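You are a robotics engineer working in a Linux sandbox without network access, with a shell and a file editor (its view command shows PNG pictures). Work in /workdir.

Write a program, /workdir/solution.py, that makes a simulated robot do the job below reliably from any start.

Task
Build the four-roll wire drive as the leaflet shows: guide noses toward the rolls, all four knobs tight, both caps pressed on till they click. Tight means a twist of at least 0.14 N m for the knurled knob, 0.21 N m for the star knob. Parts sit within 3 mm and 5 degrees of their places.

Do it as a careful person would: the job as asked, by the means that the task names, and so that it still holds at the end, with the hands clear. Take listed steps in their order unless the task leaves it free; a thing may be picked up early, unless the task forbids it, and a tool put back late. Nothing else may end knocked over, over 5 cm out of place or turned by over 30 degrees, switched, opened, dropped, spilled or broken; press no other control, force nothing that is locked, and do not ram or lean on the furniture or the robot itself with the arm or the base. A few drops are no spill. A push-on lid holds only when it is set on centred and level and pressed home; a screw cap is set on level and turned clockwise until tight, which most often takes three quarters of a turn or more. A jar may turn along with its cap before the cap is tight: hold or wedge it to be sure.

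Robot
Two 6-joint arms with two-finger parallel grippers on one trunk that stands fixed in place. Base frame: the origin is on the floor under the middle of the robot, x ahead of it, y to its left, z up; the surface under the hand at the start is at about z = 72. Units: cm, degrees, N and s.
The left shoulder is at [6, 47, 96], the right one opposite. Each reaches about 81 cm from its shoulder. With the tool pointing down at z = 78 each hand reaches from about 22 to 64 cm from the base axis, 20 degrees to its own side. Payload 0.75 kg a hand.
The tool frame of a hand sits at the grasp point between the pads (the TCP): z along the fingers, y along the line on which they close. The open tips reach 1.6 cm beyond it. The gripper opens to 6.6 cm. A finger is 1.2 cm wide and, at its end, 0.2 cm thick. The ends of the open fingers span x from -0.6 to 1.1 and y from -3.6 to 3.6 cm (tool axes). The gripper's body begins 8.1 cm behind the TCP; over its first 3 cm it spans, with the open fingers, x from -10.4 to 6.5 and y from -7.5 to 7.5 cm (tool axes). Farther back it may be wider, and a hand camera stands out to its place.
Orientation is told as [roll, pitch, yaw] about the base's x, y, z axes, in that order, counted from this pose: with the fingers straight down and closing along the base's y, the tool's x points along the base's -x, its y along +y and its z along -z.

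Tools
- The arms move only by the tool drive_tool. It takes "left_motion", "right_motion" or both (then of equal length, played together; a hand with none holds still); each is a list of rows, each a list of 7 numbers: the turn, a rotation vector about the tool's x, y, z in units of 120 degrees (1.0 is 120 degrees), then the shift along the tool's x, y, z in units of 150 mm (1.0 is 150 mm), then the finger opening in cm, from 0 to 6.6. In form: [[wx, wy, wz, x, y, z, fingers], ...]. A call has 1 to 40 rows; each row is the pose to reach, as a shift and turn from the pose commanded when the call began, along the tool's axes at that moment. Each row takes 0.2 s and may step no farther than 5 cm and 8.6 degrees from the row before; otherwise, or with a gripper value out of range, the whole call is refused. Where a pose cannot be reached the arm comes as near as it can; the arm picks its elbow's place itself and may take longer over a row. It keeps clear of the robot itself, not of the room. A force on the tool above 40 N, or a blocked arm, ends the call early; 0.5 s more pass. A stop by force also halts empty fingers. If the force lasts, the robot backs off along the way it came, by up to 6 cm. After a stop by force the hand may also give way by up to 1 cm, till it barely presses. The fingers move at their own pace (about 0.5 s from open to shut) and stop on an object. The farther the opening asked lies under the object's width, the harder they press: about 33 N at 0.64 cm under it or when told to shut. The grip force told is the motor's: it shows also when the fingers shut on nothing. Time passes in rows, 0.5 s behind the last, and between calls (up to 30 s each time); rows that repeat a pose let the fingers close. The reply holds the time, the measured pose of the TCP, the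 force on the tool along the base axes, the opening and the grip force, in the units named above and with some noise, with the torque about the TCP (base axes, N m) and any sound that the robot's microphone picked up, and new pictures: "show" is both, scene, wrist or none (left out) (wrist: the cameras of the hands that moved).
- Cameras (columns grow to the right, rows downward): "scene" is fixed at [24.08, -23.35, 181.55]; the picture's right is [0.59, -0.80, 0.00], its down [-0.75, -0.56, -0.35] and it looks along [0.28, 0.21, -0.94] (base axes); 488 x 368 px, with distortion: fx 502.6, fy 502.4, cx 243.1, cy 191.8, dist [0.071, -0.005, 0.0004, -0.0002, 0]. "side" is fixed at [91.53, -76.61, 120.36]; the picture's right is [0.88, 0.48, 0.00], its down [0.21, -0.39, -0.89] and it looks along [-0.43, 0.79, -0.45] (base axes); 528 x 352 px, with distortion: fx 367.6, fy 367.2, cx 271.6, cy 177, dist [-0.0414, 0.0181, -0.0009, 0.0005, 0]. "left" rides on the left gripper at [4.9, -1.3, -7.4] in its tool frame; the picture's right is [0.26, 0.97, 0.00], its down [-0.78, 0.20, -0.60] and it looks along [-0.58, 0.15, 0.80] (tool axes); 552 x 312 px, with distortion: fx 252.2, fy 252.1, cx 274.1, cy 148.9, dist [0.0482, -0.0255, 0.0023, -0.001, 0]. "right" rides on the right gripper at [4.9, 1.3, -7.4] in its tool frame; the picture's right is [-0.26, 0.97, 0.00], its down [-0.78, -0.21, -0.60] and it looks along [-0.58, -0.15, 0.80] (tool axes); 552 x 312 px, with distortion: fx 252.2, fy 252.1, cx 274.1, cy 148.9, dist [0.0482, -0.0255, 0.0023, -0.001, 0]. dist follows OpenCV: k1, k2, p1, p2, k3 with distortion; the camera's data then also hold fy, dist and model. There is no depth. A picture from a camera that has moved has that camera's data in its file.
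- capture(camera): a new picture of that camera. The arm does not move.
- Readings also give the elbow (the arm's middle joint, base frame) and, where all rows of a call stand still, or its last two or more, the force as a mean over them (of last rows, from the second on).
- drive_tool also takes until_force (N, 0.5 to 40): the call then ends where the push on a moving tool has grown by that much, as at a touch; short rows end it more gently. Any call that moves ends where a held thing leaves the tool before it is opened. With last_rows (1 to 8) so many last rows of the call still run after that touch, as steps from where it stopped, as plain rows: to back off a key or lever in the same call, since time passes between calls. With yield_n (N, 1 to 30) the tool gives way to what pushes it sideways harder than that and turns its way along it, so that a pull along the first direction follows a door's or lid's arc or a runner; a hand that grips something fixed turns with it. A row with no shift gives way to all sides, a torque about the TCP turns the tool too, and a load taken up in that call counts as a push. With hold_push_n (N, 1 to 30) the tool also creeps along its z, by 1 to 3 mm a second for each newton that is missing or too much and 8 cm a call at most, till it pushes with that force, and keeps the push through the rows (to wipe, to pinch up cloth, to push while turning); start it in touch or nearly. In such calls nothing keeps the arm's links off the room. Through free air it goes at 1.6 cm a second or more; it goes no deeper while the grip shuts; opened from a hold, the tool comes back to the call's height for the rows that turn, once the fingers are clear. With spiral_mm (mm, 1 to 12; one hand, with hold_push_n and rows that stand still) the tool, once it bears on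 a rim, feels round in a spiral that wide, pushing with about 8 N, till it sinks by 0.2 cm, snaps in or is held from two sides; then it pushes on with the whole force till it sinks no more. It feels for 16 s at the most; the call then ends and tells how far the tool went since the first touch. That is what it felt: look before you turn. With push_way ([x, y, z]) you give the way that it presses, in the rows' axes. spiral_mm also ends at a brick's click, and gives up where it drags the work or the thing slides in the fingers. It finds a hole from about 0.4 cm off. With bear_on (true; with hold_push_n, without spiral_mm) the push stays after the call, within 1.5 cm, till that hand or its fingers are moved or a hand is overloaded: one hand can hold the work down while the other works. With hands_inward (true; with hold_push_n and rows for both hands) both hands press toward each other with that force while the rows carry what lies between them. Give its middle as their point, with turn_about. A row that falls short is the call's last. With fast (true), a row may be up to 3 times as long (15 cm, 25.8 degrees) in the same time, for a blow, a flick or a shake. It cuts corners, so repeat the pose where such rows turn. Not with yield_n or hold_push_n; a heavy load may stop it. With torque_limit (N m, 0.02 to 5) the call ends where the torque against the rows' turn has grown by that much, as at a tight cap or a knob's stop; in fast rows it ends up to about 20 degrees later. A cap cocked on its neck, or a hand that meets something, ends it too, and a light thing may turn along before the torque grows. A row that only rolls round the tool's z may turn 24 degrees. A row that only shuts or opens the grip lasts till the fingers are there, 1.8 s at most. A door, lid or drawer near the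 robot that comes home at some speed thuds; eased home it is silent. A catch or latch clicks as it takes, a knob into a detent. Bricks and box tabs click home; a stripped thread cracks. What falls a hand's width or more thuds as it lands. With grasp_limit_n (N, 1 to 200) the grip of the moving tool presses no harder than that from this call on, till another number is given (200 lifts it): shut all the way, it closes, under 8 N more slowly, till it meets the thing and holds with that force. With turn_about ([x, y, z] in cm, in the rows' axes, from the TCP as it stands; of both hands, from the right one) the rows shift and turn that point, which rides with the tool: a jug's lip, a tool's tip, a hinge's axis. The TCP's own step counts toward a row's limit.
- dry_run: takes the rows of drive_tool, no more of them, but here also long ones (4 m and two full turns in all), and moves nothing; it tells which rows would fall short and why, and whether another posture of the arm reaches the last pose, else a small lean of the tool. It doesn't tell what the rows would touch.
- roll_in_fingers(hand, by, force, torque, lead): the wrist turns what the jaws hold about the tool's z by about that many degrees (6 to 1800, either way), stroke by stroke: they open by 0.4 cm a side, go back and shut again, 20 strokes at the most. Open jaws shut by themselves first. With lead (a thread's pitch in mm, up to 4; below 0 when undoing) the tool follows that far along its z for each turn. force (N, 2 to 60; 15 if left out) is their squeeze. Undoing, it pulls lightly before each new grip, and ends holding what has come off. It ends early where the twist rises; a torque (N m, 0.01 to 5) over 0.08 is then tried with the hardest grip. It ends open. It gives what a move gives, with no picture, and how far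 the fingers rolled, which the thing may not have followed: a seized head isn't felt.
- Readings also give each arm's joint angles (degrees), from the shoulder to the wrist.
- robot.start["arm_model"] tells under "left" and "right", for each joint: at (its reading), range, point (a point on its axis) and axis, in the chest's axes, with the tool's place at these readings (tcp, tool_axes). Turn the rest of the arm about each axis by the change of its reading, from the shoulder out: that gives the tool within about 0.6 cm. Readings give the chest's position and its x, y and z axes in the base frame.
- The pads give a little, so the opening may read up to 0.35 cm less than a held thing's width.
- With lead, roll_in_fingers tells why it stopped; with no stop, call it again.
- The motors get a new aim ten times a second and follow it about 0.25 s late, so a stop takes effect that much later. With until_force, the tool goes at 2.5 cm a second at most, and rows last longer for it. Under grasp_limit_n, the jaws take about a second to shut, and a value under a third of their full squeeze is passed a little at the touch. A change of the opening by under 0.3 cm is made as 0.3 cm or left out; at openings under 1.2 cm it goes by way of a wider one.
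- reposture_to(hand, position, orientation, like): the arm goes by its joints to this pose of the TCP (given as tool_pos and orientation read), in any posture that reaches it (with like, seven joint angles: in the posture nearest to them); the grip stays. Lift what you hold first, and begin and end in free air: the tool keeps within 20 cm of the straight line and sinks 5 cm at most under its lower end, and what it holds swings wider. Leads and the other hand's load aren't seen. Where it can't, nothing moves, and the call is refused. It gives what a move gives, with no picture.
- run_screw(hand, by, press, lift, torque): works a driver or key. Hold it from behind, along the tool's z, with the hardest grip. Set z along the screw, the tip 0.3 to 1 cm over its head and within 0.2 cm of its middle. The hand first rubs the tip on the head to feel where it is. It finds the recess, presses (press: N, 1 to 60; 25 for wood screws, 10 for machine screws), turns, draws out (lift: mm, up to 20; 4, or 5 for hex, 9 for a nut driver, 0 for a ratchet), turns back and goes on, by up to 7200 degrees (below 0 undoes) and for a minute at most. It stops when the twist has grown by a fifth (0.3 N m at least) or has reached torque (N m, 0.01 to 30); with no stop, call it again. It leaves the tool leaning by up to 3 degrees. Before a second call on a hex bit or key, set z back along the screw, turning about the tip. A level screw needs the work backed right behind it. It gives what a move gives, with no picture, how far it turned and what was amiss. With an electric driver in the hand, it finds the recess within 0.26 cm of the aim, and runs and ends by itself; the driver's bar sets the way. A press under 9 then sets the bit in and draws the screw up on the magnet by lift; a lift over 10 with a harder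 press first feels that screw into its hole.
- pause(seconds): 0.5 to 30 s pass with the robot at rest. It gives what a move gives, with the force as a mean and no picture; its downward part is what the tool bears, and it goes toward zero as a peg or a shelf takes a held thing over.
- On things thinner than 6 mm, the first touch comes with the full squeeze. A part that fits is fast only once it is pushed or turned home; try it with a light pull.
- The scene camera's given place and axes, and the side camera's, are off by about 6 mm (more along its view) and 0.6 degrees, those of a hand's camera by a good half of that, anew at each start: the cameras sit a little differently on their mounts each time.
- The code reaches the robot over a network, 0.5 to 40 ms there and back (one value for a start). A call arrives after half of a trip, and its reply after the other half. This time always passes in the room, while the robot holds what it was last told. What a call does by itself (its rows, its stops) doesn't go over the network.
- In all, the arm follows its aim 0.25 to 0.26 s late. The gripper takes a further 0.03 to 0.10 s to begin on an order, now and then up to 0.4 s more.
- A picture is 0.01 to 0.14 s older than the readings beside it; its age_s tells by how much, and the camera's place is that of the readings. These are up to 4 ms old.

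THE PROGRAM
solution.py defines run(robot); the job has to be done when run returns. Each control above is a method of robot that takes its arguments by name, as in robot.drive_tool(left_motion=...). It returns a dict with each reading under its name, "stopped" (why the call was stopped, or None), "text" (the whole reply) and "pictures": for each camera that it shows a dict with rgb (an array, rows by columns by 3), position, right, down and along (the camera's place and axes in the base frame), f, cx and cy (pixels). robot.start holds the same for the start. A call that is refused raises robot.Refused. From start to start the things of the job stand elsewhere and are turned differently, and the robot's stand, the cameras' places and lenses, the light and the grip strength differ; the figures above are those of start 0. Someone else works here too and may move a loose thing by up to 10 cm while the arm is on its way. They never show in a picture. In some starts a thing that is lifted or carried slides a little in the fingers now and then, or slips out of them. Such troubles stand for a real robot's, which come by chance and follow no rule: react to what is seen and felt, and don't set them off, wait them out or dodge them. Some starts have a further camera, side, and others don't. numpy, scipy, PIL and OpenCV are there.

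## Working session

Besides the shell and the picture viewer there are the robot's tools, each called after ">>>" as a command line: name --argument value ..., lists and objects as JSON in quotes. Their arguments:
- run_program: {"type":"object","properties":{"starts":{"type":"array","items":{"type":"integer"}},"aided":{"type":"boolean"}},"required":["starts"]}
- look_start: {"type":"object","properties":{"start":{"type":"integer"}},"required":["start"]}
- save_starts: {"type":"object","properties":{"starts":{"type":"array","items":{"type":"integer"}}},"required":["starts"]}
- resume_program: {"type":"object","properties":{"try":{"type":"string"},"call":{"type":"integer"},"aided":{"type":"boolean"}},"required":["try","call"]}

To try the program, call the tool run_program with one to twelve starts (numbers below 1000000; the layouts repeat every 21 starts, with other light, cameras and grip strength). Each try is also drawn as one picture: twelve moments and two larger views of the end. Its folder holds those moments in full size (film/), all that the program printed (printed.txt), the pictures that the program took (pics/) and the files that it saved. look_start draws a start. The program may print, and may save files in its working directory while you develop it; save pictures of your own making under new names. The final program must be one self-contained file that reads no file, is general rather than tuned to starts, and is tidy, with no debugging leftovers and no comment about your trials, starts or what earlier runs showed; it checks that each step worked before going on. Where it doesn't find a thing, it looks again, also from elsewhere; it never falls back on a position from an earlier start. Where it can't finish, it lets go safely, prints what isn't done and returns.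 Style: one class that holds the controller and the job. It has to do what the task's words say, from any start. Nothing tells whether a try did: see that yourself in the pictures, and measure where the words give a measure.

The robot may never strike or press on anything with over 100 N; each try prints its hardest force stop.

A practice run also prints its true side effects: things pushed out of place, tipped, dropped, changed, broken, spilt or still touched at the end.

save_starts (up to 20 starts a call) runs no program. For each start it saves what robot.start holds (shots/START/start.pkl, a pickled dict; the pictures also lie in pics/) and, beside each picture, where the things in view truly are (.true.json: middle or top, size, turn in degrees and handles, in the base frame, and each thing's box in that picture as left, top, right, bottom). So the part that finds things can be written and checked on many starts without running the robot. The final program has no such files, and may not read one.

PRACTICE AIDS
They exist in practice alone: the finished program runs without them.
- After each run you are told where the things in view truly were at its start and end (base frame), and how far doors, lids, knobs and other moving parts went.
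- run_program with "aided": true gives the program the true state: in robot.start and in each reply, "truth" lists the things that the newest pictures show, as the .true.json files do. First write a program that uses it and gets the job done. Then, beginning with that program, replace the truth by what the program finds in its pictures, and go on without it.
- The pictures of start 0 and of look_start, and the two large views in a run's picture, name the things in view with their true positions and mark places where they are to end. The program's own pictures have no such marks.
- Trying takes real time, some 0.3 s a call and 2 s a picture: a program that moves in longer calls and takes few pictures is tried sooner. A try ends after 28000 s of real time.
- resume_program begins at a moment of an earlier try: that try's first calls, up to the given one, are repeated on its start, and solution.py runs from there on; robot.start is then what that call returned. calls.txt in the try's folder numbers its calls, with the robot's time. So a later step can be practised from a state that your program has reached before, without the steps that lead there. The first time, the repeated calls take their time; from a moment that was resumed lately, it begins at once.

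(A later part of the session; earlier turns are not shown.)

```bash
cd /workdir && cat t65.py t66.py; python t66.py 021_start9 556 568 arm; python t66.py 021_start9 590 640 arm
```

```text
from dev import *
import sys
# changes of a kind's true tilt/place over a run
run,name=sys.argv[1:3];L=loadlog(run);last=None;n=0
for i,e in enumerate(L):
    ts=[t for t in e[2].get('truth',[]) if KIND[t['name']]==name]
    if ts and e[3]:
        k=[(t['centre'],t['yaw'],t['tilt']) for t in ts]
        if last is None or len(k)!=len(last) or any(abs(a[2]-b[2])>3 for a,b in zip(k,last)): print(i,e[3]['note'],k);last=k;n+=1
        if n>int(sys.argv[3]): break
from dev import *
import sys
def show(run,a,b,name):
    L=loadlog(run)
    for i in range(a,b+1):
        e=L[i];o=e[2]
        if e[0]!='drive_tool': continue
        nm='left' if 'left_motion' in e[1] else 'right';p=np.array(o[nm+'_tool_pos'])
        ts=sorted([t for t in o.get('truth',[]) if KIND[t['name']]==name],key=lambda t:np.linalg.norm(t['centre']-p))[:2]
        print(i,e[3]['note'],nm[0],len(e[1][nm+'_motion']),p,o[nm+'_width'],o[nm+'_force'],[(t['centre'],t['yaw'],t['tilt']) for t in ts],(o['stopped'] or '')[:70],o.get('heard',''))
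if __name__=='__main__': show(sys.argv[1],int(sys.argv[2]),int(sys.argv[3]),sys.argv[4])
556 pick arm r 23 [33.15 -3.61 79.82] 6.6 [0.1, 0.7, 0.4] [([33.3, -9.0, 73.5], 149.0, 0), ([58.3, 1.3, 78.6], 110.0, 90)]  
557 pick arm r 15 [34.70 -5.90 77.23] 2.42 [-1.5, -4.1, 1.1] [([33.3, -9.0, 73.5], 149.0, 0), ([58.3, 1.3, 78.6], 110.0, 90)]  
558 pick arm r 6 [34.60 -5.75 77.00] 2.42 [-0.9, -1.5, 0.5] [([33.3, -9.0, 73.5], 149.0, 0), ([58.3, 1.3, 78.6], 110.0, 90)]  
559 pick arm r 6 [34.61 -5.70 74.86] 2.42 [-1.7, -4.0, 1.2] [([33.3, -9.0, 73.5], 149.0, 0), ([58.3, 1.3, 78.6], 110.0, 90)]  
560 pick arm r 2 [34.71 -5.62 74.86] 0.88 [-1.3, -0.2, 0.9] [([33.4, -8.8, 73.5], 149.0, 0), ([58.3, 1.3, 78.6], 110.0, 90)]  
561 over arm r 40 [55.04 -1.24 85.11] 0.88 [-4.8, -2.6, -0.3] [([58.0, -2.3, 83.4], -116.0, 15), ([58.3, 1.3, 78.6], 110.0, 90)]  
562 over arm r 6 [56.19 -1.57 83.60] 0.88 [1.0, 0.1, 0.2] [([59.3, -2.4, 82.1], -114.0, 13), ([58.3, 1.3, 78.6], 110.0, 90)]  
563 over arm l 24 [48.40  4.45 84.13] 6.58 [-1.0, 0.6, 0.9] [([58.3, 1.3, 78.6], 110.0, 90), ([59.3, -2.5, 81.8], -114.0, 13)]  
565 recover arm l 2 [48.37  4.47 84.05] 6.58 [-0.2, 0.3, 1.1] [([58.3, 1.3, 78.6], 110.0, 90), ([59.3, -2.5, 81.8], -114.0, 13)]  
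566 recover arm l 2 [48.28  4.48 84.84] 6.58 [1.7, -2.2, -1.4] [([58.3, 1.3, 78.6], 110.0, 90), ([59.3, -2.5, 81.7], -114.0, 13)]  
567 recover arm l 23 [26.77 37.67 96.35] 6.58 [2.1, -1.3, 0.4] [([58.3, 1.3, 78.6], 110.0, 90), ([59.2, -2.6, 81.6], -114.0, 13)]  
568 recover arm r 40 [ 30.54 -13.80  84.73] 0.86 [-0.4, 1.2, 0.8] [([27.9, -15.9, 83.4], 122.0, 27), ([58.3, 1.3, 78.6], 115.0, 90)]  
590 pick arm r 15 [34.73 -6.01 77.32] 2.39 [-1.7, -5.7, 0.8] [([33.3, -9.2, 73.5], 149.0, 0), ([58.3, 1.3, 78.6], 115.0, 90)]  
591 pick arm r 6 [34.64 -5.92 77.13] 2.39 [-1.9, -4.5, 1.3] [([33.3, -9.2, 73.5], 149.0, 0), ([58.3, 1.3, 78.6], 115.0, 90)]  
592 pick arm r 6 [34.65 -5.87 75.02] 2.39 [-1.9, -3.8, 1.4] [([33.3, -9.2, 73.5], 149.0, 0), ([58.3, 1.3, 78.6], 115.0, 90)]  
593 pick arm r 2 [34.71 -5.83 74.98] 0.88 [-1.2, -1.3, 2.7] [([33.5, -9.0, 73.5], 149.0, 0), ([58.3, 1.3, 78.6], 115.0, 90)]  
594 over arm r 40 [55.04 -1.12 85.24] 0.88 [-5.4, -4.2, 0.4] [([58.1, -2.0, 83.4], -112.0, 16), ([58.3, 1.3, 78.6], 115.0, 90)]  
595 over arm r 6 [56.11 -1.41 83.92] 0.88 [-0.2, 0.3, -0.3] [([59.3, -2.0, 82.2], -110.0, 13), ([58.3, 1.3, 78.6], 115.0, 90)]  
596 over arm l 23 [48.14  4.53 84.24] 6.58 [-0.5, 0.1, 2.1] [([58.3, 1.3, 78.6], 115.0, 90), ([59.3, -2.1, 82.0], -110.0, 13)]  
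598 recover arm l 2 [48.12  4.53 84.19] 6.58 [-0.2, 1.4, 0.3] [([58.3, 1.3, 78.6], 115.0, 90), ([59.3, -2.2, 81.9], -110.0, 13)]  
599 recover arm l 2 [48.02  4.53 84.56] 6.58 [0.8, 0.9, -2.6] [([58.3, 1.3, 78.6], 115.0, 90), ([59.3, -2.2, 81.9], -110.0, 13)]  
600 recover arm l 23 [26.83 37.73 96.25] 6.58 [1.5, -1.9, 0.4] [([58.3, 1.3, 78.6], 115.0, 90), ([59.3, -2.2, 81.8], -110.0, 13)]  
601 recover arm r 40 [ 30.50 -13.69  84.80] 0.88 [1.0, 0.8, 0.2] [([27.6, -15.3, 83.5], 112.0, 16), ([58.3, 1.3, 78.6], 115.0, 90)]  
602 recover arm r 8 [ 30.43 -13.74  76.24] 0.88 [-1.5, -3.2, 0.8] [([27.6, -15.3, 74.9], 112.0, 16), ([58.3, 1.3, 78.6], 115.0, 90)]  
603 recover arm r 3 [ 30.48 -13.58  75.68] 0.88 [-0.9, -1.9, -0.2] [([27.6, -15.2, 74.3], 112.0, 16), ([58.3, 1.3, 78.6], 115.0, 90)]  
604 recover arm r 3 [ 30.49 -13.57  75.35] 0.88 [-1.7, -4.4, 4.1] [([27.6, -15.1, 74.0], 112.0, 16), ([58.3, 1.3, 78.6], 115.0, 90)]  
605 recover arm r 3 [ 30.40 -13.36  75.20] 0.88 [-2.6, -2.0, 9.4] [([27.5, -14.9, 73.7], 112.0, 10), ([58.3, 1.3, 78.6], 115.0, 90)]  
606 recover arm r 2 [ 30.41 -13.34  75.20] 0.88 [0.1, 1.5, 1.9] [([27.6, -14.9, 73.7], 112.0, 10), ([58.3, 1.3, 78.6], 115.0, 90)]  
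607 recover arm r 2 [ 30.42 -13.31  75.15] 3.59 [0.0, 0.9, -0.4] [([27.6, -14.8, 73.5], 111.0, 0), ([58.3, 1.3, 78.6], 115.0, 90)]  
608 recover arm r 7 [ 30.33 -13.48  79.48] 3.59 [1.2, 2.4, -3.0] [([27.6, -14.8, 73.5], 111.0, 0), ([58.3, 1.3, 78.6], 115.0, 90)]  
609 pick arm r 28 [ 28.12 -14.75  79.62] 6.58 [-1.8, -1.9, 0.6] [([27.6, -14.8, 73.5], 111.0, 0), ([58.3, 1.3, 78.6], 115.0, 90)]  
610 pick arm r 6 [ 30.79 -13.64  77.19] 2.37 [0.7, 0.5, 1.8] [([27.6, -14.8, 73.5], 111.0, 0), ([58.3, 1.3, 78.6], 115.0, 90)]  
611 pick arm r 6 [ 30.89 -13.56  77.08] 2.37 [-0.3, -0.1, 1.0] [([27.6, -14.8, 73.5], 111.0, 0), ([58.3, 1.3, 78.6], 115.0, 90)]  
612 pick arm r 6 [ 30.86 -13.63  74.94] 2.37 [0.7, 0.1, 0.8] [([27.6, -14.8, 73.5], 111.0, 0), ([58.3, 1.3, 78.6], 115.0, 90)]  
613 pick arm r 2 [ 30.81 -13.56  74.92] 0.86 [1.2, 0.3, 2.8] [([27.5, -14.8, 73.5], 111.0, 0), ([58.3, 1.3, 78.6], 115.0, 90)]  
614 relay arm r 26 [34.94 -6.14 76.21] 0.86 [0.4, 1.0, 1.6] [([33.2, -9.2, 74.8], 151.0, 0), ([58.3, 1.3, 78.6], 115.0, 90)]  
615 relay arm r 3 [34.87 -6.22 75.59] 0.86 [-1.6, 0.4, 0.2] [([33.1, -9.3, 74.2], 150.0, 0), ([58.3, 1.3, 78.6], 115.0, 90)]  
616 relay arm r 3 [34.88 -6.22 75.18] 0.86 [-0.5, -1.1, 0.9] [([33.1, -9.3, 73.7], 150.0, 0), ([58.3, 1.3, 78.6], 115.0, 90)]  
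617 relay arm r 3 [34.92 -6.20 74.95] 0.86 [-1.8, -0.9, 4.8] [([33.1, -9.2, 73.5], 150.0, 0), ([58.3, 1.3, 78.6], 115.0, 90)]  
618 relay arm r 3 [35.01 -6.09 74.91] 0.86 [-2.9, -5.0, 13.5] [([33.2, -9.1, 73.5], 150.0, 0), ([58.3, 1.3, 78.6], 115.0, 90)]  
619 relay arm r 2 [35.01 -6.01 74.95] 0.86 [-0.1, 0.5, -0.8] [([33.2, -9.1, 73.5], 150.0, 0), ([58.3, 1.3, 78.6], 115.0, 90)]  
620 relay arm r 2 [35.05 -6.06 74.95] 3.46 [0.4, 0.4, -0.7] [([33.3, -9.1, 73.5], 151.0, 0), ([58.3, 1.3, 78.6], 115.0, 90)]  
621 relay arm r 7 [35.04 -6.06 79.40] 3.46 [-0.3, 0.5, -1.6] [([33.3, -9.1, 73.5], 151.0, 0), ([58.3, 1.3, 78.6], 115.0, 90)]  
622 pick arm r 34 [33.27 -3.87 79.81] 6.58 [-1.1, -1.9, 0.7] [([33.3, -9.1, 73.5], 151.0, 0), ([58.3, 1.3, 78.6], 115.0, 90)]  
623 pick arm r 13 [34.73 -5.92 77.30] 2.37 [-2.5, -4.7, 0.8] [([33.3, -9.1, 73.5], 151.0, 0), ([58.3, 1.3, 78.6], 115.0, 90)]  
624 pick arm r 6 [34.67 -5.98 77.17] 2.37 [-1.9, -4.8, 2.5] [([33.3, -9.1, 73.5], 151.0, 0), ([58.3, 1.3, 78.6], 115.0, 90)]  
625 pick arm r 6 [34.64 -5.98 74.99] 2.37 [-2.0, -4.6, 1.8] [([33.3, -9.1, 73.5], 151.0, 0), ([58.3, 1.3, 78.6], 115.0, 90)]  
626 pick arm r 2 [34.67 -5.93 74.97] 0.86 [-1.6, -4.9, 2.0] [([33.3, -9.1, 73.5], 151.0, 0), ([58.3, 1.3, 78.6], 115.0, 90)]  
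627 over arm r 40 [56.02 -1.16 85.34] 0.86 [-2.2, -1.1, 0.8] [([59.2, -2.1, 83.6], -110.0, 15), ([58.3, 1.3, 78.6], 115.0, 90)]  
628 over arm r 3 [56.08 -1.21 84.12] 0.86 [0.6, 1.4, 0.7] [([59.3, -2.1, 82.4], -110.0, 15), ([58.3, 1.3, 78.6], 115.0, 90)]  
629 over arm l 23 [51.43  7.78 84.72] 6.58 [-1.9, 0.3, 1.3] [([58.3, 1.3, 78.6], 115.0, 90), ([59.3, -2.2, 82.2], -110.0, 16)]  
631 recover arm l 2 [51.38  7.81 84.58] 6.58 [-1.2, 1.0, 0.5] [([58.3, 1.3, 78.6], 115.0, 90), ([59.3, -2.2, 82.1], -110.0, 16)]  
632 recover arm l 2 [51.30  7.88 84.78] 6.58 [0.8, -0.2, -2.5] [([58.3, 1.3, 78.6], 115.0, 90), ([59.3, -2.2, 82.1], -110.0, 16)]  
633 recover arm l 22 [26.80 37.71 96.23] 6.58 [3.2, -1.1, 0.7] [([58.3, 1.3, 78.6], 115.0, 90), ([59.3, -2.3, 82.0], -110.0, 16)]  
634 recover arm r 34 [30.99 -5.98 76.25] 0.86 [-2.1, -2.9, 0.2] [([31.3, -2.6, 74.6], -9.0, 15), ([58.3, 1.3, 78.6], 115.0, 90)]  
635 recover arm r 3 [30.98 -6.01 75.76] 0.86 [-2.7, -2.8, 1.4] [([31.3, -2.6, 74.1], -9.0, 15), ([58.3, 1.3, 78.6], 115.0, 90)]  
636 recover arm r 3 [30.99 -5.98 75.40] 0.86 [-2.8, -3.9, 2.1] [([31.3, -2.6, 73.7], -9.0, 15), ([58.3, 1.3, 78.6], 115.0, 90)]  
637 recover arm r 3 [31.06 -5.76 75.35] 0.86 [-3.3, -4.2, 7.4] [([31.3, -2.3, 73.7], -8.0, 13), ([58.3, 1.3, 78.6], 115.0, 90)]  
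638 recover arm r 2 [31.07 -5.74 75.34] 0.86 [0.4, 0.0, -0.4] [([31.2, -2.3, 73.7], -7.0, 12), ([58.3, 1.3, 78.6], 115.0, 90)]  
639 recover arm r 2 [31.09 -5.76 75.33] 3.56 [-0.2, 0.3, -0.4] [([31.3, -2.3, 73.5], -8.0, 0), ([58.3, 1.3, 78.6], 115.0, 90)]  
640 recover arm r 7 [31.05 -5.82 79.63] 3.56 [3.2, 2.7, -1.7] [([31.3, -2.3, 73.5], -8.0, 0), ([58.3, 1.3, 78.6], 115.0, 90)]  
```

```bash
cd /workdir && for s in 0 2 3 7 8; do awk '/plan cap/{f=1} f' runs/021_start$s/say.txt | grep -E "  h |spiral|push|HEARD|DONE|hold " | sed -E "s/\('([a-z]{3})[a-z ]*', /(\1 /g; s/ +/ /g" | cut -c1-150 | head -19; echo; done
```

```text
[858 2517s] hold 0.79 61 [ 0.08 -0.04 -0.09 -0.25 -0.43 0.02] [0.82 0.01 2.10]
[863 2526s] h 0.67 [-0.11 0.08 0.81 -0.14 0.00 0.05] [-5.4, -5.0, 4.3]
[864 2527s] h 0.31 [ 0.04 0.03 0.71 -0.32 -0.45 0.21] [-2.4, -3.8, 6.9]
[865 2530s] spiral [ 0.10 -0.02 0.14 -0.63 -1.06 0.42] ['the right tool went since the first touch: [0.06, 0.0, -0.56]', 'stopped in row 2 (right hand
[865 2530s] push [-0.90 -1.96 6.88] [ 0.10 -0.02 0.14 -0.63 -1.06 0.42] [(knu [52.0, -0.9, 80.5], 2.0, 0)]
[866 2531s] push [1.20 1.00 7.30] [ 0.07 -0.02 0.14 -0.63 -1.06 0.43] [(knu [52.0, -0.9, 80.5], 2.0, 0)]
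[867 2532s] push [ 3.50 3.90 12.70] [ 0.06 -0.02 0.09 -0.58 -1.18 0.50] [(knu [52.0, -0.9, 80.5], 2.0, 0)]
[868 2532s] HEARD ['heard: snap']
[868 2533s] push [ 3.00 3.20 15.20] [ 0.05 -0.02 0.03 -0.57 -1.39 0.59] [(knu [52.0, -0.9, 80.5], 2.0, 0)]
[872 2538s] DONE cap 2537.8
[881 2566s] hold 0.78 62 [ 0.06 -0.01 -0.06 0.01 0.89 2.09] [ 0.58 -0.01 2.13]
[886 2574s] h 0.54 [ 0.07 -0.26 0.82 -0.12 0.07 0.02] [1.5, -0.5, 4.6]
[887 2575s] h 0.32 [ 0.24 -0.24 0.80 -0.05 -0.47 0.04] [-0.6, -1.5, 7.1]
[888 2583s] spiral [ 0.06 -0.05 0.15 0.12 -0.70 0.23] ['the right tool went since the first touch: [-0.27, 0.04, -0.64]', 'stopped in row 2 (right han
[888 2583s] push [-0.64 -0.47 6.49] [ 0.06 -0.05 0.15 0.12 -0.70 0.23] [(knu [52.0, -8.1, 80.5], -7.0, 0)]
[889 2584s] push [3.00 2.30 8.80] [ 0.04 -0.05 0.14 0.12 -0.70 0.24] [(knu [52.0, -8.1, 80.5], -7.0, 0)]
[890 2585s] push [ 2.40 1.00 12.30] [ 0.05 -0.06 0.13 0.07 -0.89 0.37] [(knu [52.0, -8.1, 80.5], -7.0, 0)]
[891 2585s] HEARD ['heard: snap']
[891 2586s] push [ 2.40 2.50 15.70] [-0.00 -0.05 0.03 -0.01 -0.87 0.36] [(knu [52.0, -8.1, 80.5], -7.0, 0)]

[871 2703s] hold 0.93 62 [-0.01 -0.06 -0.21 -0.09 -0.10 0.02] [1.06 0.03 2.19]
[876 2712s] h 0.54 [ 0.01 -0.04 0.70 0.02 0.04 0.11] [0.4, -0.9, 2.1]
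[877 2713s] h 0.20 [ 0.02 -0.20 0.62 -0.59 0.05 0.01] [-0.2, -0.4, 7.6]
[878 2720s] spiral [ 0.00 -0.14 0.11 -0.29 0.13 -0.14] ['the right tool went since the first touch: [-0.05, -0.03, -0.51]', 'stopped in row 2 (right h
[878 2720s] push [-0.95 -1.27 6.76] [ 0.00 -0.14 0.11 -0.29 0.13 -0.14] [(knu [52.0, -0.9, 80.5], -81.0, 0)]
[879 2721s] push [0.30 0.20 9.30] [ 0.00 -0.12 0.11 -0.59 0.13 -0.13] [(knu [52.0, -0.9, 80.5], -81.0, 0)]
[880 2722s] push [ 4.20 2.60 11.10] [-0.01 -0.09 0.09 -0.49 0.04 -0.08] [(knu [52.0, -0.9, 80.5], -81.0, 0)]
[881 2722s] HEARD ['heard: snap']
[881 2723s] push [ 0.80 0.60 16.20] [-0.02 -0.04 -0.02 -0.39 0.13 -0.13] [(knu [52.0, -0.9, 80.5], -81.0, 0)]
[885 2727s] DONE cap 2727.4
[895 2760s] hold 0.83 63 [-0.01 0.03 -0.10 -0.36 -0.43 0.01] [ 0.88 -0.02 1.92]
[899 2767s] h 0.64 [-0.04 -0.03 0.73 0.04 0.26 -0.13] [-0.5, -0.4, 1.3]
[900 2768s] h 0.23 [-0.03 -0.01 0.70 0.18 0.24 -0.06] [-1.9, -1.5, 6.6]
[901 2773s] spiral [-0.03 0.05 0.13 1.06 1.08 -0.15] ['the right tool went since the first touch: [-0.01, -0.06, -0.56]', 'stopped in row 2 (right han
[901 2773s] push [-1.06 -1.92 7.12] [-0.03 0.05 0.13 1.06 1.08 -0.15] [(knu [52.0, -8.1, 80.5], -86.0, 0)]
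[902 2774s] push [0.40 1.00 7.80] [-0.01 0.04 0.13 1.06 1.08 -0.15] [(knu [52.0, -8.1, 80.5], -86.0, 0)]
[903 2775s] push [ 3.50 2.40 12.50] [ 0.02 0.02 0.10 1.23 1.19 -0.14] [(knu [52.0, -8.1, 80.5], -86.0, 0)]
[904 2775s] HEARD ['heard: snap']
[904 2776s] push [ 5.80 4.00 15.80] [ 0.06 0.02 0.02 1.39 1.30 -0.13] [(knu [52.0, -8.1, 80.5], -86.0, 0)]

[854 2570s] h 0.96 [ 0.26 -0.01 1.06 0.16 -0.03 0.15] [-2.2, -4.8, 1.0]
[855 2571s] h 0.56 [ 0.34 0.03 0.84 0.28 -0.32 0.10] [-2.0, -1.6, 1.9]
[856 2572s] h 0.34 [ 0.23 -0.01 0.11 0.14 -0.04 0.11] [-2.8, -4.5, 1.2]
[857 2573s] h -0.39 [ 0.43 0.13 0.12 0.41 -0.47 0.06] [-3.8, -6.6, 5.7]
[870 2608s] hold 0.91 56 [ 0.06 -0.08 -0.03 0.10 -0.31 -0.01] [0.46 0.02 1.97]
[875 2617s] h 0.59 [ 0.08 -0.01 0.73 0.04 0.05 -0.05] [-1.2, -1.0, 3.3]
[876 2618s] h 0.23 [ 0.14 -0.11 0.68 -0.30 -0.15 -0.06] [-1.2, -0.2, 10.0]
[877 2623s] spiral [ 0.05 -0.11 0.10 -1.43 -0.80 -0.12] ['the left tool went since the first touch: [-0.1, -0.01, -0.58]', 'stopped in row 2 (left han
[877 2623s] push [-0.72 -0.65 6.87] [ 0.05 -0.11 0.10 -1.43 -0.80 -0.12] [(axl [56.1, 9.1, 80.6], -59.0, 3)]
[878 2624s] push [-1.10 -0.30 6.60] [ 0.05 -0.08 0.14 -1.34 -0.75 -0.12] [(axl [56.1, 9.1, 80.6], -59.0, 3)]
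[879 2625s] push [-0.40 0.20 14.10] [ 0.06 -0.08 0.08 -1.38 -0.88 -0.09] [(axl [56.1, 9.1, 80.5], -59.0, 3)]
[880 2625s] HEARD ['heard: snap']
[880 2626s] push [ 5.50 -3.40 17.70] [ 0.06 -0.06 0.02 -1.55 -0.98 -0.10] [(axl [56.1, 9.1, 80.5], -59.0, 3)]
[884 2630s] DONE cap 2630.2
[894 2662s] hold 0.77 61 [-0.08 0.10 -0.04 2.07 2.44 0.03] [ 0.92 -0.09 1.99]
[899 2671s] h 0.83 [ 0.06 -0.06 0.76 -0.07 -0.09 0.19] [-4.4, -4.3, 3.1]
[900 2672s] h 0.26 [-0.04 0.08 0.45 0.28 0.15 0.05] [-0.2, 0.6, 0.6]
[901 2673s] h -0.05 [-0.04 0.11 0.13 0.34 0.23 0.02] [0.0, -1.5, 3.3]
[901 2673s] push [ 0.00 -1.50 3.30] [-0.04 0.11 0.13 0.34 0.23 0.02] []

[1019 2853s] hold 0.84 63 [-0.03 0.12 -0.04 -0.62 0.06 0.01] [ 0.79 -0.04 1.97]
[1023 2859s] h 0.81 [ 0.01 -0.01 0.72 -0.17 0.27 -0.11] [-3.2, -3.8, 3.0]
[1024 2860s] h 0.22 [ 0.01 0.04 0.68 0.05 0.24 -0.18] [-2.7, -3.1, 5.5]
[1025 2867s] spiral [-0.02 0.09 0.14 -0.46 0.18 -0.20] ['the right tool went since the first touch: [0.04, 0.06, -0.55]', 'stops so far: 1, the hardes
[1025 2867s] push [-3.45 -3.52 7.11] [-0.02 0.09 0.14 -0.46 0.18 -0.20] [(axl [56.1, -1.0, 80.6], -149.0, 10)]
[1026 2868s] push [-1.30 -0.20 7.20] [-0.01 0.04 0.14 -0.55 0.15 -0.20] [(axl [56.1, -1.0, 80.5], -149.0, 9)]
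[1027 2868s] push [ 1.90 2.30 12.10] [ 0.00 0.04 0.11 -0.55 0.15 -0.20] [(axl [56.1, -1.0, 80.5], -149.0, 8)]
[1028 2868s] HEARD ['heard: snap']
[1028 2869s] push [ 5.10 3.90 18.00] [ 0.01 -0.05 -0.05 -0.80 0.25 -0.30] [(axl [56.0, -1.0, 80.5], -149.0, 0)]
[1032 2874s] DONE cap 2874.1
[1043 2906s] hold 0.41 58 [ 0.15 0.02 -0.02 0.38 -0.73 -0.14] [ 0.82 -0.12 1.78]
[1047 2914s] h 0.77 [-0.03 -0.04 0.84 -0.01 0.01 -0.24] [-1.2, -2.9, 5.1]
[1048 2915s] h 0.34 [ 0.06 -0.03 0.77 -0.02 -0.21 -0.19] [-3.4, -3.3, 8.6]
[1050 2934s] spiral [ 0.20 -0.05 0.49 1.09 -1.04 0.88] ['stops so far: 1, the hardest at 40 N', "stopped in row 1 (right hand): the force on the tool 
[1051 2935s] h -0.01 [ 0.25 -0.05 0.18 1.14 -0.66 0.27] [-5.3, -6.7, 9.5]
[1051 2935s] push [-5.30 -6.70 9.50] [ 0.25 -0.05 0.18 1.14 -0.66 0.27] [(knu [52.0, -8.1, 80.5], 144.0, 0)]
[1052 2935s] HEARD ['heard: snap']
[1052 2936s] push [-1.70 -1.90 16.20] [ 0.23 -0.06 0.06 1.20 -0.32 0.28] [(knu [52.0, -8.1, 80.5], 144.0, 0)]
[1056 2940s] DONE cap 2940.3

[979 2905s] hold 0.83 63 [ 0.06 -0.15 -0.03 -0.11 0.10 -0.01] [ 1.01 -0.05 1.77]
[981 2908s] h 0.62 [-0.02 0.01 0.81 -0.02 0.11 -0.26] [0.4, 0.1, 0.3]
[982 2909s] h 0.31 [ 0.01 0.07 0.69 0.08 0.15 -0.27] [-3.0, -3.2, 6.3]
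[983 2913s] spiral [ 0.08 0.04 0.10 1.57 0.97 -0.46] ['the right tool went since the first touch: [-0.01, -0.13, -0.63]', 'stopped in row 2 (right han
[983 2913s] push [-0.49 -1.37 6.74] [ 0.08 0.04 0.10 1.57 0.97 -0.46] [(knu [52.0, -0.9, 80.5], -59.0, 0)]
[984 2914s] push [2.30 3.20 9.30] [ 0.10 0.06 0.09 1.85 1.09 -0.38] [(knu [52.0, -0.9, 80.5], -59.0, 0)]
[985 2915s] push [ 1.20 0.70 11.30] [ 0.11 0.06 0.09 1.85 1.09 -0.38] [(knu [52.0, -0.9, 80.5], -59.0, 0)]
[986 2915s] HEARD ['heard: snap']
[986 2916s] push [ 2.90 1.90 15.90] [ 0.15 0.03 -0.02 1.76 1.05 -0.48] [(knu [52.0, -0.9, 80.5], -59.0, 0)]
[990 2921s] DONE cap 2920.8
[999 2949s] hold 0.91 60 [-0.01 0.00 0.03 -0.15 0.16 -0.41] [0.26 0.00 1.81]
[1001 2952s] h 0.37 [ 0.04 0.02 0.77 -0.03 -0.12 0.12] [-1.1, -1.3, 4.0]
[1002 2956s] spiral [-0.03 -0.08 0.12 0.48 -1.44 0.18] ['the right tool went since the first touch: [-0.08, -0.17, -0.64]', 'stopped in row 2 (right h
[1002 2956s] push [1.96 1.08 6.14] [-0.03 -0.08 0.12 0.48 -1.44 0.18] [(knu [52.0, -8.1, 80.5], -93.0, 0)]
[1003 2958s] push [0.60 1.00 8.40] [-0.01 -0.10 0.10 0.66 -1.56 -0.01] [(knu [52.0, -8.1, 80.5], -93.0, 0)]
[1004 2958s] push [ 1.10 0.70 11.00] [-0.01 -0.11 0.10 0.71 -1.65 -0.02] [(knu [52.0, -8.1, 80.5], -93.0, 0)]
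[1005 2958s] HEARD ['heard: snap']
[1005 2959s] push [ 0.30 -0.10 16.70] [-0.05 -0.13 0.00 0.62 -1.70 -0.06] [(knu [52.0, -8.1, 80.5], -93.0, 0)]
[1009 2964s] DONE cap 2963.9
```

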